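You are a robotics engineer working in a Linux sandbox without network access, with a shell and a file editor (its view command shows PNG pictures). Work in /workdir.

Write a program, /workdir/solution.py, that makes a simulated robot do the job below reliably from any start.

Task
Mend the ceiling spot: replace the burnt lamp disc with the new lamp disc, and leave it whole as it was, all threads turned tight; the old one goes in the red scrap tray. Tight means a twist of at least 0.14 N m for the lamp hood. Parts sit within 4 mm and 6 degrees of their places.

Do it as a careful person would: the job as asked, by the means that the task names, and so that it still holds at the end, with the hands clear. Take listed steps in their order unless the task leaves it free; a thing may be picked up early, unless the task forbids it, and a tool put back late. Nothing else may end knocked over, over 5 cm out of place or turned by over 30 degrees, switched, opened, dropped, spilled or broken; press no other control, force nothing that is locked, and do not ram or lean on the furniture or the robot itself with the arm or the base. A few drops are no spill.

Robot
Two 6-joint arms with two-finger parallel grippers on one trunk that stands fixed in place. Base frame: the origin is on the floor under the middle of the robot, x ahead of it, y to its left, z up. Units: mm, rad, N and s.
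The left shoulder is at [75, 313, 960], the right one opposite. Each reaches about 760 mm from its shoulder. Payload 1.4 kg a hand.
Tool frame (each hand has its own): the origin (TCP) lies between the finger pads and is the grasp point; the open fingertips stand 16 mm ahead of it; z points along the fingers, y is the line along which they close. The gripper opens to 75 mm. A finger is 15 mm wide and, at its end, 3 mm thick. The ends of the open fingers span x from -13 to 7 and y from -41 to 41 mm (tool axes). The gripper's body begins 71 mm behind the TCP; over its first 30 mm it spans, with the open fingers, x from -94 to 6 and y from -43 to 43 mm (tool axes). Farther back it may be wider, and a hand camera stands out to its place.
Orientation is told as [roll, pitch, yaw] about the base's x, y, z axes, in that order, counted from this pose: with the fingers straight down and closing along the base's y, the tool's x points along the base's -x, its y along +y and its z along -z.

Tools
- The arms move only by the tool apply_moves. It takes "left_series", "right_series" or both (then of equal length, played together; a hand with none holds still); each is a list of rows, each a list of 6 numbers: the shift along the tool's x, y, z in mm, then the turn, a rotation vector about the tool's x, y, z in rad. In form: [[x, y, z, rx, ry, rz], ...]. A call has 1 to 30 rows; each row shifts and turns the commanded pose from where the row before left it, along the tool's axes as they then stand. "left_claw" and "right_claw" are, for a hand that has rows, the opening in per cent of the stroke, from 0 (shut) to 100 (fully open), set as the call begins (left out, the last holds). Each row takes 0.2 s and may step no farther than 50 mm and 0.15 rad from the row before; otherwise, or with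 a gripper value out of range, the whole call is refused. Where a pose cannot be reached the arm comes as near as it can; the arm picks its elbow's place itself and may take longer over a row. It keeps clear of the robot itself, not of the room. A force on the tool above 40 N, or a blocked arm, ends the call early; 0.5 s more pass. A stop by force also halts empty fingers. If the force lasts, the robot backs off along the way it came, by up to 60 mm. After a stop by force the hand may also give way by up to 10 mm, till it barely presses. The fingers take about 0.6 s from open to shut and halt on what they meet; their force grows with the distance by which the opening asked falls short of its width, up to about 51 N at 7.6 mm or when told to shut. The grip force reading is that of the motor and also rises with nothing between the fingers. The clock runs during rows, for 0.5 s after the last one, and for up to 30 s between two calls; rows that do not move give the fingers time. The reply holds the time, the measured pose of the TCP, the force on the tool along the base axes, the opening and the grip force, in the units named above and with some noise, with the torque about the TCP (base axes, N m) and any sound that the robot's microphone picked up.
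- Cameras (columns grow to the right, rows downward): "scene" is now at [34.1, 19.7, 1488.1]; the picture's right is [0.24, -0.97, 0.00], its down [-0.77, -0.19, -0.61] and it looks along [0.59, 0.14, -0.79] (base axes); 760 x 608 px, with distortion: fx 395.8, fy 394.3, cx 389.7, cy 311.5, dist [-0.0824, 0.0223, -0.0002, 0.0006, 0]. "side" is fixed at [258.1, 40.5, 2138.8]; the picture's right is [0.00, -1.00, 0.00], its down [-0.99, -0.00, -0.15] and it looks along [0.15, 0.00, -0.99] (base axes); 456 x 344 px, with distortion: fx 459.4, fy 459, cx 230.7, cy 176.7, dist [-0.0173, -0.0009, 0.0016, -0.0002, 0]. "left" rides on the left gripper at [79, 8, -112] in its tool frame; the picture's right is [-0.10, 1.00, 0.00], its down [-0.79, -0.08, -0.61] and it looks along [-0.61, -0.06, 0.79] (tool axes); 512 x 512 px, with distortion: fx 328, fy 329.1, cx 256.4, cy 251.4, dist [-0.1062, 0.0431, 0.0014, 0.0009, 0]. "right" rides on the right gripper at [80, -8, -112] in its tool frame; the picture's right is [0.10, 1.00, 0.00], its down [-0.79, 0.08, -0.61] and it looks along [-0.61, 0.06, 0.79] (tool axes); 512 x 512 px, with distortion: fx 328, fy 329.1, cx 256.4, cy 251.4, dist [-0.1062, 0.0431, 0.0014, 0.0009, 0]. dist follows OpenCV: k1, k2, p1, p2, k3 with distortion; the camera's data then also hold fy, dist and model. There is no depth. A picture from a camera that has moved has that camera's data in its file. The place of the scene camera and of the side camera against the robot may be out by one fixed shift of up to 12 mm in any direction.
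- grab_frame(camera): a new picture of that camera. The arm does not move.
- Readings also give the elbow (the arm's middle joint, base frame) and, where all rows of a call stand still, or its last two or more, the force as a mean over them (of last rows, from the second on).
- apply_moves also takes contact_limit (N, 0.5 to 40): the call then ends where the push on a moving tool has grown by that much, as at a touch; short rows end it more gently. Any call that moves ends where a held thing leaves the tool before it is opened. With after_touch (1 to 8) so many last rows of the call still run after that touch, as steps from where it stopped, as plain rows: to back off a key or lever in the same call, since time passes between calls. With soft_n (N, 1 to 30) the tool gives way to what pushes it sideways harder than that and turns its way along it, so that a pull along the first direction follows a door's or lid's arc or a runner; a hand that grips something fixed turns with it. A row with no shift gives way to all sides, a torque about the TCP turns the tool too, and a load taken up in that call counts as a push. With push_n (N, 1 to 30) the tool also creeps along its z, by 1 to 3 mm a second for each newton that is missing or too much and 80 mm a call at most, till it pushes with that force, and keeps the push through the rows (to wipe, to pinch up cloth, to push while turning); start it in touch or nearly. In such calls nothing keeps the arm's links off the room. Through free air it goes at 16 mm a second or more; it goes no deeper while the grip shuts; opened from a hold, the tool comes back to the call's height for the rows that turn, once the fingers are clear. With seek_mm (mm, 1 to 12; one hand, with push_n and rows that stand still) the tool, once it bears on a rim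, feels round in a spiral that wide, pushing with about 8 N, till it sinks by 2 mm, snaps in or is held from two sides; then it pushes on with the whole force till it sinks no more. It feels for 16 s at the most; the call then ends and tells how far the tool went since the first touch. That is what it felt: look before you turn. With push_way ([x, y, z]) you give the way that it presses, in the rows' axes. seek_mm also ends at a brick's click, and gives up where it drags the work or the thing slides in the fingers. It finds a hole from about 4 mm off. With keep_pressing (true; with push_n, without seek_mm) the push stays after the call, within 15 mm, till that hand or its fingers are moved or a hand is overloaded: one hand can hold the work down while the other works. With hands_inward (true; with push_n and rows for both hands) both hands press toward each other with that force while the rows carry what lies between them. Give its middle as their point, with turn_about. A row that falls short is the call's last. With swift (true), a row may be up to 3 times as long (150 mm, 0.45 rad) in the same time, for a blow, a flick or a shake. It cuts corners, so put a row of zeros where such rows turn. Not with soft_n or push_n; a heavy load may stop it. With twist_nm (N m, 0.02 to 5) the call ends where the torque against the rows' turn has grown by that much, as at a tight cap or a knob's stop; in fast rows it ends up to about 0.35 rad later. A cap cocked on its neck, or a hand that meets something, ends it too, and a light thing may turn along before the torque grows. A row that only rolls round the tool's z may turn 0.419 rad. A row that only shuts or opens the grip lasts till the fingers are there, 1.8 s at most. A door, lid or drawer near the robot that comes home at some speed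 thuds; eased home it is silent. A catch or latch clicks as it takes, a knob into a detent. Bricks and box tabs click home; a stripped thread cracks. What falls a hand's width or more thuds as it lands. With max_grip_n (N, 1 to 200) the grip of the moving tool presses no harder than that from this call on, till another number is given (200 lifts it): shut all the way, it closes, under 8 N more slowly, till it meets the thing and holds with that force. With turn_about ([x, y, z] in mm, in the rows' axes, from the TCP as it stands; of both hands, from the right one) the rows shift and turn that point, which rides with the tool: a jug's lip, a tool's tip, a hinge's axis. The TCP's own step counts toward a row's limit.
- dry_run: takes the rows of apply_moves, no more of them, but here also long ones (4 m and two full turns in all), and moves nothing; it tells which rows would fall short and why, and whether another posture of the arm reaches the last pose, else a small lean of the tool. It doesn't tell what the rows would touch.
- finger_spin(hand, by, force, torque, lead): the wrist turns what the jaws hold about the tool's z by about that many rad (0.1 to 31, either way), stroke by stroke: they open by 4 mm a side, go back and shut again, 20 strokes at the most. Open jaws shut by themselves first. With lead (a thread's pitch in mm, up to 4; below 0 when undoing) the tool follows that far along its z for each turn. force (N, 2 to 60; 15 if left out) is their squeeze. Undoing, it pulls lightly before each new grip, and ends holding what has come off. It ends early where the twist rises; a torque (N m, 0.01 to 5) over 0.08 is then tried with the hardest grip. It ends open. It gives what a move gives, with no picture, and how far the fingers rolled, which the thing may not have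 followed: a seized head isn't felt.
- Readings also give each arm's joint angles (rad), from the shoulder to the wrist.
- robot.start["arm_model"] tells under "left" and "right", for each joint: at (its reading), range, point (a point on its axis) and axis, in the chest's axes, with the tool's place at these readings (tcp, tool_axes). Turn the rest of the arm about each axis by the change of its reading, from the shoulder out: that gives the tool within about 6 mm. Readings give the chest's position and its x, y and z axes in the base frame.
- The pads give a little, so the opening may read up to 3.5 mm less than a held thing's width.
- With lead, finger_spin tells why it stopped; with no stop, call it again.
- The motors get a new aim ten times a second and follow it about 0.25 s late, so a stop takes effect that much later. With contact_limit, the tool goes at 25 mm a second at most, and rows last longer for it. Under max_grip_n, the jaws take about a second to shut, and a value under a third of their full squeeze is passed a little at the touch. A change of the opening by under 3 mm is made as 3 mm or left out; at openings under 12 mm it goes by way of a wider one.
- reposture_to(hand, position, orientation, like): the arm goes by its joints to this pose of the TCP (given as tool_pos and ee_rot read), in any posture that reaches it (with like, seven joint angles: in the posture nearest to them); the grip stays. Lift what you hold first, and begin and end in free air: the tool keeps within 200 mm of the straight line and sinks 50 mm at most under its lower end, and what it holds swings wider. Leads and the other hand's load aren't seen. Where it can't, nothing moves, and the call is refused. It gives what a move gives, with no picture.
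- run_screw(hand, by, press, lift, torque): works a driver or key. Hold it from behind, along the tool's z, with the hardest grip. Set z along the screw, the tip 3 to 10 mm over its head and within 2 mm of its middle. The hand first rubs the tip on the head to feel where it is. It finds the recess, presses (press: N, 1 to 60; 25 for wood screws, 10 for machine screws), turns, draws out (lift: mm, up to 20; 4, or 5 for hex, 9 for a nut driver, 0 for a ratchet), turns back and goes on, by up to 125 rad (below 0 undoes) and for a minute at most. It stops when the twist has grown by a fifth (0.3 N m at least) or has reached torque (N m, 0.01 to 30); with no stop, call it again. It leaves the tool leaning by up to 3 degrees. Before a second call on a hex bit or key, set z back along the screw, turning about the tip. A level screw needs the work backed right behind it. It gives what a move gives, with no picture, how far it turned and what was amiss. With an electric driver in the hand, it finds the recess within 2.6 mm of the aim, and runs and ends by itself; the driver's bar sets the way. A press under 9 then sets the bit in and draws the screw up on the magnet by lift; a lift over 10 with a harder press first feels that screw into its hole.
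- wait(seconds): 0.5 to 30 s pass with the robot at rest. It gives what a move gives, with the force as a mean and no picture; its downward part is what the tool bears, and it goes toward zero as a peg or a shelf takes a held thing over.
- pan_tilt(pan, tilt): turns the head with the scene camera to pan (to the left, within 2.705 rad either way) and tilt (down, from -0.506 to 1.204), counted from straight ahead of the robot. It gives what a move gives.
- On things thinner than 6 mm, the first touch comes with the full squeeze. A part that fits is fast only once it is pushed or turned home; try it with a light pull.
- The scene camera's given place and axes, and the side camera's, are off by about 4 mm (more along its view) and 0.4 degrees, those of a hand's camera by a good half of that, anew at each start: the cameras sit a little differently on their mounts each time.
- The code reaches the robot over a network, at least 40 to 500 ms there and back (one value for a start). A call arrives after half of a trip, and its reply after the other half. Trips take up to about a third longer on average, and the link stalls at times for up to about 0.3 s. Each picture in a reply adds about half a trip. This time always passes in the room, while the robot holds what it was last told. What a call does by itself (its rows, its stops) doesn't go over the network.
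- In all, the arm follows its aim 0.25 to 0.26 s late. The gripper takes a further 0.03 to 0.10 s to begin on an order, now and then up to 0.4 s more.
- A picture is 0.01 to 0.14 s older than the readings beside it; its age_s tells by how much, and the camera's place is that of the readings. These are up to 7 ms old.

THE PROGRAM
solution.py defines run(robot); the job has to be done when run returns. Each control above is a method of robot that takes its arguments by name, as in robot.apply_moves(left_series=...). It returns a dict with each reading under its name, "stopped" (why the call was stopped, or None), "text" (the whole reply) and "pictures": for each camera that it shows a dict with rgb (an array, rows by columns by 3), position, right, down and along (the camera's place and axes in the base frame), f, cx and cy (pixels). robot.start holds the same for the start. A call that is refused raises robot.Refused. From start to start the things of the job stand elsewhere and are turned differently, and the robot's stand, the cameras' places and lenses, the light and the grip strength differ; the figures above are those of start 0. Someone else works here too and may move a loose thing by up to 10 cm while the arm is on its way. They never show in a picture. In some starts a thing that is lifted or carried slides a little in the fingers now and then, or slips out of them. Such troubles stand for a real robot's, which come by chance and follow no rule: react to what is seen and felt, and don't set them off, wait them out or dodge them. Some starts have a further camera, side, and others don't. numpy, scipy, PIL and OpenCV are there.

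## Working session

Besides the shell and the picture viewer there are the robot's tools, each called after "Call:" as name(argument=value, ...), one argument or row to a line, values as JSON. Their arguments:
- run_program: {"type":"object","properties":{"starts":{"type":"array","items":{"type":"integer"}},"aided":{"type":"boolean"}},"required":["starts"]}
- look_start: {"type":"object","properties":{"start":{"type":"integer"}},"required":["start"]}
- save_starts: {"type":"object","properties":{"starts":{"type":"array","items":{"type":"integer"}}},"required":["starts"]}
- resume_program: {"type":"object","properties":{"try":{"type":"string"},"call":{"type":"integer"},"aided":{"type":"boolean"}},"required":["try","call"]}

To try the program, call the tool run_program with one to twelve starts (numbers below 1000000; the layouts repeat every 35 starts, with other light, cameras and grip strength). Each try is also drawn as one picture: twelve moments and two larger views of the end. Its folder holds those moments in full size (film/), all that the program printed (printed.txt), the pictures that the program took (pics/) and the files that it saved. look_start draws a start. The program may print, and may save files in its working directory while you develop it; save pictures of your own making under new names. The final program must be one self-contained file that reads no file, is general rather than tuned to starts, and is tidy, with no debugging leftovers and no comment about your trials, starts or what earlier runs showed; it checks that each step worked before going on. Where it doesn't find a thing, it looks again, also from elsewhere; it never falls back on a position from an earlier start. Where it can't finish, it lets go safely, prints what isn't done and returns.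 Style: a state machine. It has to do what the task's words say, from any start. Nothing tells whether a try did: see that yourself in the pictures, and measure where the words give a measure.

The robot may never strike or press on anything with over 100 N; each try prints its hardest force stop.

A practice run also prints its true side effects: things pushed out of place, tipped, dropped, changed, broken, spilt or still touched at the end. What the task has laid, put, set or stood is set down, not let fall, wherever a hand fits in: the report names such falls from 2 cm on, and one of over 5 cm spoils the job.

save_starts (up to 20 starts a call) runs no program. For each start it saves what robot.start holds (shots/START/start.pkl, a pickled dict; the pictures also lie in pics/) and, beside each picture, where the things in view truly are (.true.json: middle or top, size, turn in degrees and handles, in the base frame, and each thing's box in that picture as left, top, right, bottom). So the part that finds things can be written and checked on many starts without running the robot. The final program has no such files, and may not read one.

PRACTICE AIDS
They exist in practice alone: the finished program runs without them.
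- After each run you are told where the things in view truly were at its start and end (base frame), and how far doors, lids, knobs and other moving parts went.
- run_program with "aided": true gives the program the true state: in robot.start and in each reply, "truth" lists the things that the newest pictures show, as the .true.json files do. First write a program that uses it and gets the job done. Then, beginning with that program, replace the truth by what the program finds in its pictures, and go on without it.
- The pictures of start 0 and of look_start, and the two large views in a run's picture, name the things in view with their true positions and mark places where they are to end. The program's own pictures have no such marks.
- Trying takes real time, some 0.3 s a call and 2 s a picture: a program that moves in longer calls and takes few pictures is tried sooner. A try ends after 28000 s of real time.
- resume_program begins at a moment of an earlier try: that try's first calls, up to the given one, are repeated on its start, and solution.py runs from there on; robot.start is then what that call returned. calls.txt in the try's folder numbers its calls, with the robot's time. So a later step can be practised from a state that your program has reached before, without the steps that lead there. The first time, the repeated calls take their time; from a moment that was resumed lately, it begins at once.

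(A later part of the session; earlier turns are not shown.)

```bash
cd /workdir/dev; cat p1_geom.py p2_vision.py
```

```text
"""Mends the ceiling spot: hood and optics off, burnt disc to the tray, new disc in, optics and hood back on.

The scene camera finds the parts and the free table. Each hand's camera first calibrates its arm, and then
guides and checks every grip and placing. Job, at the end of the file, is the state machine.
Units are mm, rad, N and N m; places are in the robot's base frame.
"""

import itertools
from collections import namedtuple

import cv2
import numpy as np
from scipy.spatial import ConvexHull

# ---------------------------------------------------------------- geometry

EX, EY, UP = np.eye(3)
DOWN = np.diag([-1.0, 1.0, -1.0])


def unit(v):
    return v / np.maximum(np.linalg.norm(v, axis=-1, keepdims=True), 1e-12)


def rot(v):
    return cv2.Rodrigues(np.array(v, float))[0]


def rotvec(R):
    sine = np.array([R[2, 1] - R[1, 2], R[0, 2] - R[2, 0], R[1, 0] - R[0, 1]]) / 2
    return unit(sine) * np.arctan2(np.linalg.norm(sine), (np.trace(R) - 1) / 2)


def turn_onto(a, b):
    """The smallest turn that takes direction a to direction b, as a rotation vector."""
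    c = np.cross(a, b)
    return unit(c) * np.arctan2(np.linalg.norm(c), a @ b)


def attitude(yaw, lean):
    """Tool axes for a hand that faces yaw, with its fingers leaning forward by lean."""
    return rot(UP * yaw) @ rot(-EY * lean) @ DOWN


def facing(R):
    return float(np.arctan2(-R[0, 1], R[1, 1]))


def between(R, end_R, share):
    """Tool axes part of the way from one attitude to another, never swinging round the back."""
    swing = facing(end_R) - facing(R)
    rest = rotvec(rot(-UP * swing) @ end_R @ R.T)
    return rot(UP * swing * share) @ rot(rest * share) @ R


def heading(yaw):
    return np.array([np.cos(yaw), np.sin(yaw), 0.0])


def level(v):
    return np.array([v[0], v[1], 0.0])


def span(a, b):
    return float(np.hypot(a[0] - b[0], a[1] - b[1]))


def at_height(p, z):
    return np.array([p[0], p[1], z], float)


def grid(centre, half_x, half_y, step):
    x, y = np.meshgrid(np.arange(-half_x, half_x + 1, step), np.arange(-half_y, half_y + 1, step), indexing="ij")
    return centre + np.dstack([x, y, 0 * x])


# ---------------------------------------------------------------- kinematics

SHOULDER = {"left": np.array([60.0, 300.0, 960.0]), "right": np.array([60.0, -300.0, 960.0])}
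JOINT_AXES = np.array([UP, EY, EY, EY, EX, UP])
LINKS = np.array([[20, 0, 0], [0, 0, 264], [-60, 0, 245], [0, 0, 74], [0, 0, 0], [44, 0, 166.3]])
JOINT_LOW = np.array([-1.9, -1.0, 0.62, -1.45, -1.2, -1.95])
JOINT_HIGH = np.array([1.9, 1.95, 2.9, 1.47, 1.2, 1.95])


def chain(side, q):
    """Points on the six joint axes and the TCP, the axes, and the tool's orientation."""
    points, axes, R = [SHOULDER[side]], [], np.eye(3)
    for angle, axis, link in zip(q, JOINT_AXES, LINKS):
        axes.append(R @ axis)
        R = R @ rot(axis * angle)
        points.append(points[-1] + R @ link)
    return np.array(points), np.array(axes), R


def forward(side, q):
    points, _, R = chain(side, q)
    return points[-1], R


def jacobian(side, q):
    points, axes, _ = chain(side, q)
    return np.vstack([np.cross(axes, points[-1] - points[:-1]).T, axes.T])


def inverse(side, p, R):
    """Joint angles (elbow up) for a tool pose; out of reach gives a straight elbow."""
    wrist = p - R @ LINKS[5] - SHOULDER[side]
    swing = np.arctan2(wrist[1], wrist[0])
    M = rot(-UP * swing) @ R
    pitch = np.arctan2(M[0, 2], M[2, 2]) % (2 * np.pi)
    out = np.hypot(wrist[0], wrist[1]) - LINKS[0, 0] - LINKS[3, 2] * np.sin(pitch)
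    up = wrist[2] - LINKS[3, 2] * np.cos(pitch)
    upper, fore = np.linalg.norm(LINKS[1:3], axis=1)
    bend = np.arccos(np.clip((out**2 + up**2 - upper**2 - fore**2) / (2 * upper * fore), -1, 1))
    lift = np.arctan2(out, up) - np.arctan2(fore * np.sin(bend), upper + fore * np.cos(bend))
    elbow = bend + np.arctan2(-LINKS[2, 0], LINKS[2, 2])
    return np.array([swing, lift, elbow, pitch - lift - elbow,
                     -np.arcsin(np.clip(M[1, 2], -1, 1)), np.arctan2(M[1, 0], M[1, 1])])


# ---------------------------------------------------------------- edge fitting

FAINT_FIT, GOOD_FIT, SURE_FIT = 0.35, 0.45, 0.63


class Shape:
    """A round body, in mm from its foot.

    rims: (radius, height, contrast, side); contrast 1 is bright inside, -1 dark inside, 0 either.
    walls: (radius, low, high) cylinders whose silhouette shows.
    solids: (radius, low, high) cylinders that hide what is behind them.
    """

    def __init__(self, rims=(), walls=(), solids=()):
        self.rims, self.walls, self.solids = list(rims), list(walls), list(solids)

    def raised(self, dz):
        return Shape([(r, h + dz, c, s) for r, h, c, s in self.rims],
                     [(r, a + dz, b + dz) for r, a, b in self.walls],
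                     [(r, a + dz, b + dz) for r, a, b in self.solids])

    def covered(self):
        """What still shows when another piece sits on top."""
        return Shape([rim for rim in self.rims if rim[3] == "near" and rim[1] < self.top() - 2], (), self.solids)

    def radius(self):
        return max(r for r, _, _ in self.solids)

    def top(self):
        return max(high for _, _, high in self.solids)

    def __add__(self, other):
        return Shape(self.rims + other.rims, self.walls + other.walls, self.solids + other.solids)


class Body:
    """A shape at a place.

    A fit adds its quality (the share of the outline that lies on edges), its evidence (which also
    grows with the outline's length, to compare different shapes) and its covariance.
    """

    def __init__(self, shape, foot, axis=UP, quality=0.0):
        self.shape, self.foot, self.axis = shape, np.array(foot, float), np.array(axis, float)
        self.quality, self.evidence, self.cov = quality, 0.0, None

    def axes(self):
        across = unit(np.cross(self.axis, EX if abs(self.axis[0]) < 0.9 else EY))
        return np.array([across, np.cross(self.axis, across), self.axis])

    def point(self, height):
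        return self.foot + height * self.axis

    def middle(self):
        return self.point(self.shape.top() / 2)

    def confirms(self, guess):
        """Whether this fit can be trusted; a faint one can where it agrees with what was expected."""
        return self.quality > (FAINT_FIT if span(self.foot, guess.foot) < 3 else GOOD_FIT)

    def stands(self):
        return self.axis[2] > 0.75

    def lowest(self):
        return self.foot[2] - (self.shape.radius() + 1) * np.hypot(*self.axis[:2])

    def highest(self):
        return self.point(self.shape.top())[2] + self.foot[2] - self.lowest()

    def moved(self, shift):
        return Body(self.shape, self.foot + shift, self.axis)

    def turned(self, turn):
        """The body turned about its middle by a rotation vector."""
        axis = rot(turn) @ self.axis
        return Body(self.shape, self.middle() - axis * self.shape.top() / 2, axis)

    def at_rest(self, floor):
        """The body as it stands or lies on a floor."""
        body = self.turned(turn_onto(self.axis, UP if self.stands() else unit(level(self.axis))))
        return body.moved((floor - body.lowest()) * UP)

    def spread(self, across):
        """How far a fit may take a body at rest from where it is thought to be."""
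        return across, 3, 0.008 if self.stands() else 0.12

    def hides(self, points, eye, grow=0.0):
        """Which points the body, grown by a margin, hides from the eye."""
        B = self.axes()
        X = (points - self.foot) @ B.T
        d = (eye - points) @ B.T
        rise = np.where(np.abs(d[:, 2]) < 1e-6, 1e-6, d[:, 2])
        nearest = -(X[:, :2] * d[:, :2]).sum(1) / np.maximum((d[:, :2] ** 2).sum(1), 1e-9)
        hidden = np.zeros(len(X), bool)
        for r, low, high in self.shape.solids:
            a, b = (low - grow - X[:, 2]) / rise, (high + grow - X[:, 2]) / rise
            t0, t1 = np.maximum(np.minimum(a, b), 0), np.minimum(np.maximum(a, b), 1)
            t = np.clip(nearest, t0, t1)[:, None]
            hidden |= (t1 > t0) & (np.linalg.norm(X[:, :2] + t * d[:, :2], axis=1) < r + grow)
        return hidden


class View:
    """One picture with its camera, and the means to find bodies in it by their edges."""

    def __init__(self, picture):
        self.rgb = np.asarray(picture["rgb"])
        self.eye = np.array(picture["position"], float)
        u, _, vt = np.linalg.svd(np.array([picture[k] for k in ("right", "down", "along")], float))
        self.axes = u @ vt
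        self.focal = np.array([picture["f"], picture.get("fy", picture["f"])])
        self.centre = np.array([picture["cx"], picture["cy"]])
        self.dist = np.array(picture.get("dist", np.zeros(5)), float)
        image = self.rgb.astype(np.float32)
        tones = np.dstack([image @ np.float32([0.1, 0.35, 0.55]), 1.5 * (image[..., 0] - image[..., 2])])
        self.light = cv2.GaussianBlur(tones[..., 0], (0, 0), 2.5) + 14
        sharp = cv2.GaussianBlur(tones, (0, 0), 0.8) - 0.8 * cv2.GaussianBlur(tones, (0, 0), 3.0)
        self.slopes = np.dstack([cv2.Sobel(sharp, cv2.CV_32F, 1, 0), cv2.Sobel(sharp, cv2.CV_32F, 0, 1)]) / 8
        self.grain = float(np.median(np.abs(self.slopes[::3, ::3, 1])))
        self.colour = np.log(cv2.GaussianBlur(image, (0, 0), 1.0) + 8)
        self.free = np.zeros(image.shape[:2], np.uint8)
        self.free[3:-3, 3:-3] = 1
        self.blockers, self.wood, self.deepest_shade = [], None, -0.8

    def pixel(self, points):
        Y = (points - self.eye) @ self.axes.T
        depth = np.maximum(Y[..., 2], 1e-3)
        x, y = np.clip(Y[..., 0] / depth, -9, 9), np.clip(Y[..., 1] / depth, -9, 9)
        r = np.minimum(x * x + y * y, 2.5)
        k1, k2, p1, p2, k3 = self.dist
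        gain = 1 + r * (k1 + r * (k2 + r * k3))
        return np.stack([x * gain + 2 * p1 * x * y + p2 * (r + 2 * x * x),
                         y * gain + p1 * (r + 2 * y * y) + 2 * p2 * x * y], -1) * self.focal + self.centre

    def ray(self, pixel):
        K = np.array([[self.focal[0], 0, self.centre[0]], [0, self.focal[1], self.centre[1]], [0, 0, 1]])
        x, y = cv2.undistortPoints(np.array(pixel, float).reshape(1, 1, 2), K, self.dist).ravel()
        return unit(np.array([x, y, 1.0]) @ self.axes)

    @staticmethod
    def sample(image, pixels, how=cv2.INTER_LINEAR):
        flat = pixels.reshape(-1, 2).astype(np.float32)
        width = min(len(flat), 4096)
        grid = np.vstack([flat, np.zeros((-len(flat) % width, 2), np.float32)]).reshape(-1, width, 2)
        values = cv2.remap(image, grid, None, how).reshape((-1,) + image.shape[2:])
        return values[:len(flat)].reshape(pixels.shape[:-1] + image.shape[2:])

    def sees(self, pixels):
        return self.sample(self.free, pixels, cv2.INTER_NEAREST) > 0

    def shows(self, points):
        """Which points lie in the picture with nothing known in front of them."""
        flat = points.reshape(-1, 3)
        seen = self.sees(self.pixel(flat))
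        for blocker in self.blockers:
            seen &= ~blocker.hides(flat, self.eye, 4.0)
        return seen.reshape(points.shape[:-1])

    def tint(self, points):
        """Brightness, redness and warmth at the points, on a log scale."""
        red, green, blue = np.moveaxis(self.sample(self.colour, self.pixel(points)), -1, 0)
        return np.stack([green, red - green, red - blue], -1)

    def ring(self, body, radius, height):
        """The points that show of a circle round the body's axis."""
        turn = np.linspace(0, 2 * np.pi, 36, endpoint=False)
        points = body.point(height) + radius * np.c_[np.cos(turn), np.sin(turn)] @ body.axes()[:2]
        return points[self.shows(points) & ~body.hides(points, self.eye)]

    def usual_tint(self, points):
        return np.median(self.tint(points), 0) if len(points) > 8 else np.full(3, np.nan)

    def table_tint(self, body):
        """The tint of the table round a body that stands on it."""
        points = np.vstack([self.ring(body, radius, 0) for radius in (60, 75, 90, 105)])
        return self.usual_tint(points[points[:, 0] < body.foot[0] + 40])

    def is_wood(self, points):
        light, red, warm = np.moveaxis(self.tint(points) - self.wood, -1, 0)
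        fade = 0.05 * np.clip(-0.8 - light, 0, None)
        return ((light > self.deepest_shade) & (light < 0.5) & (red > -0.09 - fade) & (red < 0.16)
                & (warm > -0.14 - 2 * fade) & (warm < 0.26))

    def edge(self, pixels, normals, contrast, how=cv2.INTER_LINEAR):
        g = self.sample(self.slopes, pixels, how)
        tone = g[..., 0] * normals[..., 0] + g[..., 2] * normals[..., 1]
        hue = g[..., 1] * normals[..., 0] + g[..., 3] * normals[..., 1]
        fall = np.where(contrast == 0, np.abs(tone), -contrast * tone)
        return np.hypot(np.maximum(fall, 0), hue * (fall > -0.3 * np.abs(hue)))

    def outline(self, body, spacing=3.0):
        """The body's visible edges: points, pixels, outward normals in the picture, contrast, number."""
        B = body.axes()
        eye = B @ (self.eye - body.foot)
        azimuth, off_axis = np.arctan2(eye[1], eye[0]), np.hypot(eye[0], eye[1])
        density = self.focal[0] / np.linalg.norm(eye) / spacing
        rows = []
        for k, (r, h, contrast, side) in enumerate(body.shape.rims):
            turn = np.linspace(0, 2 * np.pi, int(np.clip(2 * np.pi * r * density, 20, 110)), endpoint=False)
            if side != "all":
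                turn = turn[(np.cos(turn) * off_axis > r) == (side == "near")]
            c, s, one = np.cos(turn + azimuth), np.sin(turn + azimuth), np.ones(len(turn))
            rows.append(np.c_[r * c, r * s, h * one, -s, c, 0 * one, contrast * one, k * one])
        for k, (r, low, high) in enumerate(body.shape.walls, len(rows)):
            n = int(np.clip((high - low) * density * off_axis / np.linalg.norm(eye), 2, 40))
            for side in (-1, 1) if off_axis > 1.15 * r else ():
                x, y, _ = r * heading(azimuth + side * np.arccos(r / off_axis))
                rows.append([[x, y, z, 0, 0, side, 0, k] for z in np.linspace(low, high, n)])
        rows = np.vstack(rows)
        points = body.foot + rows[:, :3] @ B
        hidden = body.hides(points, self.eye)
        for blocker in self.blockers:
            hidden |= blocker.hides(points, self.eye, 2.0)
        points, rows = points[~hidden], rows[~hidden]
        pixels = self.pixel(points)
        along = unit(self.pixel(points + 0.1 * rows[:, 3:6] @ B) - pixels)
        return points, pixels, np.c_[-along[:, 1], along[:, 0]], rows[:, 6], rows[:, 7]

    def sweep(self, body, reach):
        """Slides the outline over the picture, up to reach mm; gives the best score and place."""
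        points, pixels, normals, contrast, _ = self.outline(body, 5.0)
        if len(points) < 8:
            return 0.0, body
        middle = points.mean(0)
        distance = np.linalg.norm(middle - self.eye)
        steps = np.ceil(min(reach * self.focal[0] / distance, 100) / 1.5)
        grid = np.arange(-steps, steps + 1) * 1.5
        shifts = np.stack(np.meshgrid(grid, grid), -1).reshape(-1, 1, 2)
        trial = pixels + shifts
        e = self.edge(trial, normals, contrast) / np.maximum(self.sample(self.light, trial), 14)
        score = np.where(self.sees(trial), e / (e + 0.05), 0.2).mean(1)
        best = score.argmax()
        place = self.eye + self.ray(self.pixel(middle) + shifts[best, 0]) * distance
        return float(score[best]), body.moved(place - middle)

    def offsets(self, points, pixels, normals, contrast, width):
        """For each outline point: the way to the picture's edge, its weight, and pixels per mm."""
        t = np.arange(-width - 1, width + 1.01, 0.5)
        line = pixels[:, None] + t[:, None] * normals[:, None]
        along = np.c_[-normals[:, 1], normals[:, 0]][:, None]
        light = self.sample(self.light, pixels)
        e = sum(self.edge(line + k * along, normals[:, None], contrast[:, None], cv2.INTER_CUBIC)
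                for k in (-1, 0, 1)) / 3 / light[:, None]
        mid = e[:, 1:-1]
        merit = mid / (mid + 0.04) * ((mid >= e[:, :-2]) & (mid > e[:, 2:])) * np.exp(-0.5 * (t[1:-1] / width) ** 2)
        i, k = np.arange(len(e)), merit.argmax(1) + 1
        before, peak, after = e[i, k - 1], e[i, k], e[i, k + 1]
        way = t[k] + 0.25 * np.clip((before - after) / np.minimum(before - 2 * peak + after, -1e-9), -1, 1)
        weight = np.where(merit.max(1) > 0, peak**2 / (peak**2 + np.maximum(0.025, 2 * self.grain / light) ** 2), 0)
        gain = np.stack([((self.pixel(points + 0.1 * b) - pixels) * normals).sum(1) * 10 for b in np.eye(3)], 1)
        return way, weight, gain

    def refine(self, start, prior, spread, widths=(5, 3, 2, 1.5, 1.5)):
        """Fits place and tilt to the edges; spread (across, height, tilt) ties it to the prior."""
        body = Body(start.shape, start.foot, start.axis)
        tie = np.diag(np.array(spread, float)[[0, 0, 1, 2, 2, 2]] ** -2)
        for width in widths:
            points, pixels, normals, contrast, _ = self.outline(body)
            seen = self.sees(pixels) if len(points) else np.zeros(0, bool)
            if seen.sum() < 12:
                return Body(start.shape, start.foot, start.axis)
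            way, weight, gain = self.offsets(points[seen], pixels[seen], normals[seen], contrast[seen], width)
            lever = np.cross(points[seen] - body.foot, gain)
            J = np.c_[gain, lever - np.outer(lever @ body.axis, body.axis)]
            pull = tie @ np.r_[prior.foot - body.foot, turn_onto(body.axis, prior.axis)]
            step = np.zeros(6)
            for scale in (width, width / 2, width / 3, max(width / 4, 0.4)):
                w = weight / (1 + ((way - J @ step) / scale) ** 2) ** 2 / 1.5**2
                information = J.T @ (J * w[:, None]) + tie
                step = np.linalg.solve(information, J.T @ (w * way) + pull)
            body = Body(body.shape, body.foot + step[:3], rot(step[3:]) @ body.axis)
        support = float((weight * (np.abs(way - J @ step) < 0.9)).sum())
        body.quality, body.evidence = support / max(seen.sum(), 0.5 * len(seen)), support - 0.4 * seen.sum()
        body.cov = np.linalg.inv(information)
        return body

    def find(self, guess, reach, spread):
        """The best fit of a body within about reach mm of a guess."""
        depth = unit(guess.foot - self.eye)
        nearer = [d for d in (0, -1, 1, -2, 2) if abs(d) * 8 <= reach]
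        starts = sorted((self.sweep(guess.moved(depth * d * 8), reach) for d in nearer), key=lambda s: -s[0])
        return max((self.refine(start, guess, spread) for _, start in starts[:2]), key=lambda b: b.quality)

    def find_widely(self, guess, reach, spread, tilt, slide=0):
        """As find; where that fails, also tries the body tilted by up to tilt and slid down by up to slide."""
        near = self.find(guess, reach, spread)
        if near.quality > SURE_FIT:
            return near
        lower, reach = guess.moved(-slide / 2 * guess.axis), reach + (slide + tilt * guess.shape.top()) / 2
        turns = [t for t in grid(np.zeros(3), 300, 300, 100).reshape(-1, 3) / 1000 if np.linalg.norm(t) < tilt]
        starts = sorted((self.sweep(lower.turned(t @ guess.axes()), reach) for t in turns), key=lambda s: -s[0])
        far = max((self.find(start, 16, spread) for _, start in starts[:3]), key=lambda b: b.quality)
        return far if far.quality > max(SURE_FIT, near.quality + 0.08) else near

    def search(self, shape, centre, reach, fits, axes=(UP,)):
        """The best fit of a body at rest on the level of centre and within reach of it, or None."""
        tile = abs(self.eye[2] - centre[2]) / 10 + 12
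        tiles = grid(centre, reach // tile * tile, reach // tile * tile, tile).reshape(-1, 3)
        tiles = tiles[self.sees(self.pixel(tiles)) & (np.linalg.norm(tiles - centre, axis=1) < reach + tile / 2)]
        starts = [Body(shape, middle - axis * shape.top() / 2, axis).at_rest(centre[2])
                  for middle in tiles for axis in axes]
        guesses = []
        for _, body in sorted((self.sweep(start, 0.55 * tile) for start in starts), key=lambda s: -s[0]):
            sight = body.middle() - self.eye
            guess = body.moved(sight * (centre[2] - body.lowest()) / sight[2])
            if len(guesses) < 8 and fits(self, guess):
                guesses.append(guess)
        found = [self.find(guess, 7, guess.spread(8)) for guess in guesses]
        return max((body for body in found if fits(self, body)), key=lambda b: b.quality, default=None)

    def edginess(self, body):
        """How marked the edges are along a body's outline."""
        _, pixels, normals, contrast, _ = self.outline(body)
        strength = (self.edge(pixels, normals, contrast) / self.sample(self.light, pixels))[self.sees(pixels)]
        return np.median(strength) if len(strength) > 30 else np.nan
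```

```bash
cd /workdir/dev; cat p2c_parts.py p4_room.py p5_plan.py
```

```text
# ---------------------------------------------------------------- the lamp's parts

FLANGE = Shape([(45.15, 7.6, 1, "all"), (44.9, -0.2, 0, "near"), (29, 35.6, 0, "near")],
               solids=[(44.3, 0.5, 7), (28, 8, 38.5)])
NECK = Shape([(29, 39, 0, "all")], solids=[(24.5, 38, 50.8)])
PIN = Shape([(25, 51.2, 0, "all"), (5.4, 57.3, 0, "far"), (5.7, 52.3, 0, "near")], solids=[(4.5, 51, 56.5)])
DISC = Shape([(23.3, 12, 0, "all"), (15.05, 18, 0, "all"), (23.1, -0.2, 0, "near")],
             [(23.3, 1, 11)], [(22.6, 0.5, 11.5), (14.5, 11.5, 17.5)])
REFLECTOR = Shape([(23.3, 24, 0, "all"), (19.5, 24, 0, "all"), (23.3, 0, 0, "near")],
                  [(23.3, 1, 23)], [(22.8, 0.5, 23.5)])
LENS = Shape([(23.3, 16.9, 0, "all"), (19.5, 16.9, 0, "all"), (23.3, 6, 0, "near")],
             [(23.3, 7, 16)], [(17, 0.5, 6.5), (22.8, 6.5, 16.4)])
LOUVRE = Shape([(23.3, 15.8, -1, "far"), (23.3, 15.8, 0, "near"), (16, 15.8, -1, "all"), (23.3, 5.9, 0, "near")],
               [(23.3, 6.5, 15)], [(17, 0.5, 6.4), (22.8, 6.4, 15.2)])
HOOD = Shape([(28.1, 73, 0, "all"), (20.8, 73.1, -1, "all"), (20.8, 69.5, 0, "far"), (29, -0.1, 0, "all")],
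             [(29.1, 3, 70)], [(27.8, 0.5, 68.5)])
HOOD_TUBE = Shape([(28.6, 0, 0, "all"), (28.6, 73, 0, "all")], HOOD.walls, [(27.8, 0.5, 72.5)])
HOOD_GROOVES = Shape([(29.1, h, 0, "all") for h in range(4, 14)], solids=HOOD_TUBE.solids)
TRAY = Shape(solids=[(72, 0, 22)])
TRAY_SIZE, TRAY_FLOOR = np.array([120.0, 90.0]), 4.0
HOOD_TIGHT, HOOD_LOOSE, THREAD = 40.5, 45.0, 3 * 2 * np.pi
TABLE_GUESS = 740.0
HOVER = 22.0


class Part:
    """A piece of the lamp, or a pile of pieces that is carried as one.

    grip: where the fingertips take it, over its own foot.
    seat: where its foot belongs, over the base's foot.
    entry: the height of its foot at which it begins to slip over what is under it.
    stops: heights between these two at which its place is checked on the way down.
    slide: how far it may slide down in the fingers before it falls.
    body: where it was last seen.
    """

    def __init__(self, name, shape, height, grip, seat, entry, stops=(), width=46.6, weight=0.1):
        self.name, self.shape, self.height, self.width, self.weight = name, shape, height, width, weight
        self.grip, self.seat, self.entry, self.stops = grip, seat, entry, stops
        self.pieces, self.slide, self.body = [self], height - grip, None

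    def headroom(self):
        """How far the hand has to rise from its grip to be well clear of the part."""
        return self.height - self.grip + HOVER

    def hover(self):
        """How high over things the part is carried."""
        return self.slide + 12

    def grasp(self, body):
        """Where the fingertips belong; a lying part is taken a little under its axis."""
        return body.point(self.grip) - (0 if body.stands() else 7) * UP


def piled(pieces, floor):
    """The shape of pieces that sit on one another, counted from the height floor."""
    shapes = [piece.shape.covered() for piece in pieces[:-1]] + [pieces[-1].shape]
    return sum((shape.raised(piece.seat - floor) for piece, shape in zip(pieces, shapes)), Shape())


def pile(pieces):
    first, last = pieces[0], pieces[-1]
    if first is last:
        return first
    part = Part(" with ".join(piece.name for piece in pieces), piled(pieces, first.seat),
                last.seat + last.height - first.seat, first.grip, first.seat, first.entry,
                weight=sum(piece.weight for piece in pieces))
    part.pieces, part.slide = pieces, first.slide
    return part


# ---------------------------------------------------------------- the table

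def distance_inside(mask, step):
    return step * cv2.distanceTransform(np.pad(mask, 1).astype(np.uint8), cv2.DIST_L2, 5)[1:-1, 1:-1]


def is_white(view, body, radius, height):
    """Whether a ring on the body is brighter and cooler than the table round it."""
    change = view.usual_tint(view.ring(body, radius, height)) - view.usual_tint(view.ring(body, radius + 18, 0))
    return change[0] > 0.12 and -0.7 < change[2] < -0.06 and change[1] > -0.3


def envelope(body):
    """An upright shape round a body that stands or lies."""
    if body.stands():
        return body
    return Body(Shape(solids=[(body.shape.radius() + 10, 0, body.highest() - body.lowest())]),
                at_height(body.middle(), body.lowest()))


def on_table(view, body):
    """Whether there is mostly bare table round the body."""
    body = envelope(body)
    around = view.ring(body, body.shape.radius() + 12, 0)
    return len(around) > 5 and view.is_wood(around).mean() > 0.5


def shown_share(view, body):
    body = envelope(body)
    return len(view.ring(body, body.shape.radius(), body.shape.top() + 1)) / 36


class Tray:
    """The red tray, found as the rectangle that covers most red and least of anything else."""

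    STEP = 2.0

    def __init__(self, view, centre, reach):
        points = grid(centre + 11 * UP, reach + 80, reach + 80, self.STEP)
        seen, tint = view.shows(points), view.tint(points)
        lit = seen & (tint[..., 0] >= np.percentile(tint[seen][:, 0], 60))
        red = seen & (tint[..., 1] > np.median(tint[lit][:, 1]) + 0.33)
        red = cv2.morphologyEx(np.uint8(red), cv2.MORPH_CLOSE, np.ones((5, 5)))
        cv2.drawContours(red, cv2.findContours(red, cv2.RETR_EXTERNAL, cv2.CHAIN_APPROX_SIMPLE)[0], -1, 1, cv2.FILLED)
        votes = np.where(seen, 2.0 * red - 1, 0).astype(np.float32)
        cells, yaws = grid(np.zeros(3), 80, 80, self.STEP), np.arange(0, np.pi, np.pi / 24)
        covers = [self.inset(cells, yaw) > 0 for yaw in yaws]
        scores = np.array([cv2.filter2D(votes, -1, np.float32(c / c.sum()), borderType=cv2.BORDER_CONSTANT)
                           for c in covers])
        best = np.unravel_index(scores.argmax(), scores.shape)
        near = np.linalg.norm(points - points[best[1:]], axis=-1) < 25
        k, i, j = np.nonzero((scores > scores[best] - 0.02) & near)
        self.yaw = np.angle(np.exp(2j * yaws[k]).sum()) / 2
        self.body = Body(TRAY, at_height(points[i, j].mean(0), centre[2]), quality=float(scores[best]))

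    def holds_disc(self, view):
        def inside(view, body):
            floor = view.usual_tint(view.ring(body, 31, 0))
            return (self.inset(body.foot - self.body.foot, self.yaw) > 15
                    and view.usual_tint(view.ring(body, 17, 12))[1] < floor[1] - 0.15)

        body = view.search(DISC, self.body.point(TRAY_FLOOR), 45, inside)
        return bool(body and body.quality > 0.45)

    @staticmethod
    def inset(offset, yaw):
        """How far a point, given from the tray's middle, lies inside its rim."""
        return (TRAY_SIZE / 2 - np.abs(offset @ rot(UP * yaw))[..., :2]).min(-1)


class Room:
    """Where the table is bare and what stands up from it, from one picture of the scene camera.

    What stands up is taken to rise from its outline as a slope for the hand, as a wall for the forearm.
    """

    STEP, SLOPE, WALL, TALLEST = 4.0, 2.2, 12.0, 285.0

    def __init__(self, view, table, known):
        self.table = table
        self.points = grid(np.array([500.0, 60.0, table]), 400, 600, self.STEP)
        view.blockers = [PLATE] + known
        seen, wood = view.shows(self.points), view.is_wood(self.points)
        lit = view.tint(self.points)[..., 0] > view.wood[0] - 0.6
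        self.bare = distance_inside(cv2.medianBlur(np.uint8(seen & wood), 3), self.STEP)
        self.strange = cv2.morphologyEx(np.uint8(seen & ~wood), cv2.MORPH_OPEN, np.ones((5, 5)))
        tall = cv2.morphologyEx(np.uint8(seen & ~wood & lit), cv2.MORPH_OPEN, np.ones((3, 3)))
        tall = cv2.morphologyEx(tall, cv2.MORPH_CLOSE, np.ones((9, 9))) & (self.points[..., 0] > 215)
        outside = distance_inside(np.pad(1 - tall, 40, "edge"), self.STEP)[40:-40, 40:-40]
        self.depth = distance_inside(tall, self.STEP) - outside

    def lookup(self, layer, points):
        cell = np.rint((points - self.points[0, 0])[..., :2] / self.STEP).astype(int)
        cell = cell.clip(0, np.array(layer.shape) - 1)
        return layer[cell[..., 0], cell[..., 1]]

    def small_things(self):
        """The places of patches of a part's size that are neither table nor a known body."""
        _, _, stats, middles = cv2.connectedComponentsWithStats(self.strange)
        small = stats[:, 2:4].max(1) * self.STEP < 150
        return [self.points[int(i), int(j)] for j, i in middles[small]]

    def near_table(self, point):
        return bool((self.bare[np.linalg.norm((self.points - point)[..., :2], axis=-1) < 90] > 8).any())

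    def clearance(self, balls, p, R, bodies):
        """The least distance of balls in the tool's frame from the bodies and all else on the table."""
        X, radius = p + balls[:, :3] @ R.T, balls[:, 3]
        height = X[:, 2] - self.table
        slope = np.where(balls[:, 2] < -150, self.WALL, self.SLOPE)
        steep = (height - slope * self.lookup(self.depth, X)) / np.hypot(1, slope)
        gaps = [np.maximum(steep, height - self.TALLEST), np.where(balls[:, 2] < -60, height, np.inf)]
        for body in bodies:
            Y = (X - body.foot) @ body.axes().T
            for r, low, high in body.shape.solids:
                out = np.c_[np.hypot(Y[:, 0], Y[:, 1]) - r, np.maximum(Y[:, 2] - high, low - Y[:, 2])]
                gaps.append(np.linalg.norm(out.clip(0), axis=1))
        return float((np.min(gaps, 0) - radius).min())


# ---------------------------------------------------------------- planning

LEANS = (0.26, 0.4, 0.1, 0.55, -0.05, 0.68, -0.2, 0.8, -0.35, -0.5)
TURNS = sorted(np.arange(-8, 9) * 0.2, key=abs)

Carry = namedtuple("Carry", "cost arm lean_from yaw_from lean_to yaw_to goal")
Sweep = namedtuple("Sweep", "cost arm lean yaw low high")
NO_CARRY = Carry(np.inf, None, 0, 0, 0, 0, None)


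class Site:
    """Where a part is taken or left: its foot there, the headroom it needs, and what belongs to the place."""

    def __init__(self, kind, foot, rise, own=None, long_side=None, turns=TURNS):
        self.kind, self.foot, self.rise, self.own = kind, foot, rise, own
        self.long_side, self.turns, self.stances = long_side, turns, {}


class Planner:
    """Chooses arms, hand attitudes, free places and paths that keep clear of everything."""

    def __init__(self, room, arms, bodies):
        self.room, self.arms, self.bodies = room, arms, bodies

    def others(self, *own):
        return [body for body in self.bodies if body not in own]

    def gap(self, arm, p, R, balls, bodies):
        parked = [Body(PARKED_HAND, other.rest(240)) for other in self.arms if other is not arm]
        balls = np.vstack([balls, arm.forearm(p, R)])
        return min(self.room.clearance(balls, p, R, bodies + parked), arm.clearance(balls, p, R))

    def strain(self, arm, p, R, balls, bodies):
        """0 for a pose with room to spare, more near a limit, infinite beyond one."""
        spare = arm.margin(p, R)
        gap = self.gap(arm, p, R, balls, bodies) if spare > 0 else 0
        return max(0, 1 - spare / 0.15) ** 2 + 2 * max(0, 1 - gap / 25) ** 2 if gap > 3 else np.inf

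    def stance(self, arm, part, site, lean):
        """The cost and yaw of the best way to hold a part at a site with this arm and lean."""
        if (arm, lean) not in site.stances:
            balls, bodies, best = hand_balls(OPEN), self.others(site.own), (np.inf, 0.0)
            top = grid(site.foot + part.height * UP, 18, 18, 9).reshape(-1, 3)
            for turn in site.turns:
                yaw = arm.bearing(site.foot) + turn
                cost = 0.4 * turn**2 + (0 if site.long_side is None else 0.5 * np.cos(yaw - site.long_side) ** 2)
                p, R = grip_pose(site.foot + part.grip * UP, yaw, lean)
                cost += arm.dislike(p, R) + (4 if site.kind == "base" else 2) * arm.stretch(p, R) ** 2
                cost += 3 * arm.hidden_share(p, R, top) ** 2 + 2 * arm.hidden_share(p + site.rise * UP, R, top) ** 2
                for height in (site.rise, 0, site.rise / 2):
                    cost += self.strain(arm, p + height * UP, R, balls, bodies) / 2 if cost < best[0] else 0
                best = min(best, (cost, yaw))
            site.stances[arm, lean] = best
        return site.stances[arm, lean]

    @staticmethod
    def effort(arm, lean):
        return 4 * (lean - LEANS[0]) ** 2 + 0.5 * (not arm.calibrated)

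    def direct(self, part, start, goal):
        best = NO_CARRY
        for arm, lean in itertools.product(self.arms, LEANS):
            cost = self.effort(arm, lean) + (60 * max(0, lean - 0.55, -0.1 - lean) ** 2 if goal.kind == "base" else 0)
            if cost < best.cost:
                first, yaw_from = self.stance(arm, part, start, lean)
                second, yaw_to = self.stance(arm, part, goal, lean) if cost + first < best.cost else (np.inf, 0)
                if cost + first + second < best.cost:
                    best = Carry(cost + first + second, arm, lean, yaw_from, lean, yaw_to, goal)
        return best

    def free_sites(self, part, near):
        """Bare places on the table with their costs, the roomy and near ones first."""
        points, bare = self.room.points[::3, ::3], self.room.bare[::3, ::3] - part.width / 2
        reach = np.min([np.linalg.norm((points - s)[..., :2], axis=-1) for s in SHOULDER.values()], 0)
        usable = (bare > 14) & (reach < 600)
        points = points[usable]
        costs = 3 * (1 - bare[usable] / 55).clip(0) ** 2 + np.linalg.norm((points - near)[:, :2], axis=1) / 400
        taken = []
        for k in costs.argsort():
            if all(span(points[k], other) > 30 for other in taken):
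                taken.append(points[k])
                yield costs[k], Site("table", points[k], part.headroom(), turns=(0, -0.5, 0.5, -1, 1))

    def carry(self, part, start, goal=None):
        """The next carry toward goal: straight there, or to a free place if it has to change hands or grip."""
        best = self.direct(part, start, goal) if goal else NO_CARRY
        for cost, site in self.free_sites(part, (start.foot + (goal or start).foot) / 2):
            cost += 1.5 if goal else 0
            if cost >= best.cost:
                break
            leg = self.direct(part, start, site)
            if goal and cost + leg.cost < best.cost:
                cost += self.direct(part, site, goal).cost
            if cost + leg.cost < best.cost:
                best = leg._replace(cost=cost + leg.cost)
        if best.arm is None:
            raise Trouble("no arm can carry the %s" % part.name)
        return best

    def righting(self, part):
        """A carry that tips a lying part up on to its foot, or else lays it where that is easier."""
        body, best = part.body, NO_CARRY
        grasp, goals = part.grasp(body) - part.grip * UP, []
        for cost, site in itertools.islice(self.free_sites(part, grasp), 30):
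            stood = Site("table", site.foot, 40, turns=(0, -0.7, 0.7, -1.3, 1.3))
            laid = Site("table", at_height(site.foot, grasp[2]), 50, turns=(-1.3, 1.3))
            far = min(span(site.foot, shoulder) for shoulder in SHOULDER.values()) / 200
            goals += [(cost, stood, np.pi / 2), (cost + 1.5, stood, np.pi / 2 - 0.3), (cost + 5 + far, laid, 0)]
        goals.sort(key=lambda goal: goal[0])
        for arm, sense, lean in itertools.product(self.arms, (1, -1), np.arange(-0.75, 1.0, 0.11)):
            along = sense * body.axis @ rot(UP * arm.bearing(grasp))
            start = Site("table", grasp, 60, body, turns=[np.arctan2(along[1], along[0])])
            first, yaw_from = self.stance(arm, part, start, lean)
            for cost, site, tip in goals:
                cost += first + 0.5 * (not arm.calibrated)
                if cost >= best.cost:
                    break
                second, yaw_to = self.stance(arm, part, site, lean + sense * tip)
                if cost + second < best.cost:
                    best = Carry(cost + second, arm, lean, yaw_from, lean + sense * tip, yaw_to, site)
        if best.arm is None:
            raise Trouble("no arm can stand the %s up" % part.name)
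        return best

    def resting_place(self, arm):
        """A free site for the part that an arm holds and the hand's orientation there, or None."""
        part, lean, best = arm.hold.part, arm.hold.lean(), (np.inf, None, 0.0)
        for cost, site in self.free_sites(part, self.bodies[0].foot):
            if cost >= best[0]:
                break
            strain, yaw = self.stance(arm, part, site, lean)
            if cost + strain < best[0]:
                best = (cost + strain, site, yaw)
        return best[1] and (best[1], attitude(best[2], lean))

    def sweep(self, part, site):
        """The arm, lean and range of yaw for turning a part about its axis."""
        best, balls, bodies = Sweep(np.inf, None, 0, 0, 0, 0), hand_balls(OPEN), self.others(site.own)
        for arm, lean in itertools.product(self.arms, LEANS):
            cost, yaw = self.stance(arm, part, site, lean)
            cost += self.effort(arm, lean)
            if cost >= best.cost:
                continue
            ends = []
            for step in (-0.1, 0.1):
                end = yaw
                while abs(end + step - arm.bearing(site.foot)) < 1.35 and self.strain(
                        arm, *grip_pose(site.foot + part.grip * UP, end + step, lean), balls, bodies) < 1:
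                    end += step
                ends.append(end)
            cost += 2.6 / max(ends[1] - ends[0], 1e-3) - 1
            if cost < best.cost and ends[1] - ends[0] > 0.7:
                best = Sweep(cost, arm, lean, yaw, *ends)
        if best.arm is None:
            raise Trouble("no arm can turn the %s" % part.name)
        return best

    def vantage(self, arm, point, turn, lean, distances=(200, 240, 290, 350)):
        """A pose from which the hand's camera sees a point past the fingers, or None."""
        R = attitude(arm.bearing(point) + turn, lean)
        for distance, angle in itertools.product(distances, (0.4, 0.7)):
            p = point - R @ (CAMERA + distance * np.array([-np.sin(angle), 0, np.cos(angle)]))
            flaw = arm.dislike(p, R) + arm.hidden_share(p, R, grid(point, 20, 20, 20).reshape(-1, 3))
            if p[2] > point[2] + 50 and flaw < 0.6 and self.strain(arm, p, R, arm.balls(), self.bodies) < 0.6:
                return p, R
        return None

    def path(self, arm, goal_p, goal_R):
        """Waypoints to a pose: the shortest way round or over what stands between."""
        (p, R), balls, best = arm.pose(), arm.balls(), (np.inf, None)
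        ends = [(arm.margin(*pose), self.gap(arm, *pose, balls, self.bodies)) for pose in ((p, R), (goal_p, goal_R))]
        least_spare, least_gap = np.minimum(np.min(ends, 0) - [0.02, 3], [0, 5])
        for ways in (self.arches, self.detours):
            for waypoints in ways(arm, goal_p, goal_R):
                cost = np.linalg.norm(np.diff([p] + [q for q, _ in waypoints], axis=0), axis=1).sum() / 100
                for pose in arm.route(waypoints, 20, 0.15):
                    if cost < best[0]:
                        gap = self.gap(arm, *pose, balls, self.bodies) if arm.margin(*pose) >= least_spare else -np.inf
                        cost += np.inf if gap < least_gap else 2 * max(0, 1 - gap / 30) ** 2 + 0.2 * arm.dislike(*pose)
                if cost < best[0]:
                    best = (cost, waypoints)
            if best[1]:
                return best[1]
        arm.mishaps += 2 * [(goal_p, goal_R)]
        raise Trouble("no clear path for the %s arm" % arm.side)

    @staticmethod
    def arches(arm, goal_p, goal_R):
        """Ways that go up, across and down, at several heights and drawn in toward the shoulder or not."""
        p, R = arm.pose()
        low, top = sorted((p[2], goal_p[2]))
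        stations = ((p, R), ((p + goal_p) / 2, between(R, goal_R, 0.5)), (goal_p, goal_R))
        heights = ((low + top) / 2, (low + 3 * top) / 4, top, top + 40, top + 90, top + 140)
        for height, pull in itertools.product(heights, (0, 50, 110, -50)):
            yield [(at_height(q, height) - pull * unit(level(q - SHOULDER[arm.side])), turned)
                   for k, (q, turned) in enumerate(stations) if q[2] < height - 1 or k == 1] + [(goal_p, goal_R)]

    @staticmethod
    def detours(arm, goal_p, goal_R):
        """Ways by three waypoints that are scattered round and over the straight line."""
        (p, R), chance = arm.pose(), np.random.default_rng(len(arm.mishaps))
        for _ in range(300):
            yield [(p + share * (goal_p - p) + level(chance.normal(0, scatter, 2)) + chance.uniform(0, 150) * UP,
                    between(R, goal_R, share) @ rot(EY * chance.normal(0, scatter / 250)))
                   for share, scatter in ((0, 20), (0.5, 60), (1, 20))] + [(goal_p, goal_R)]
```

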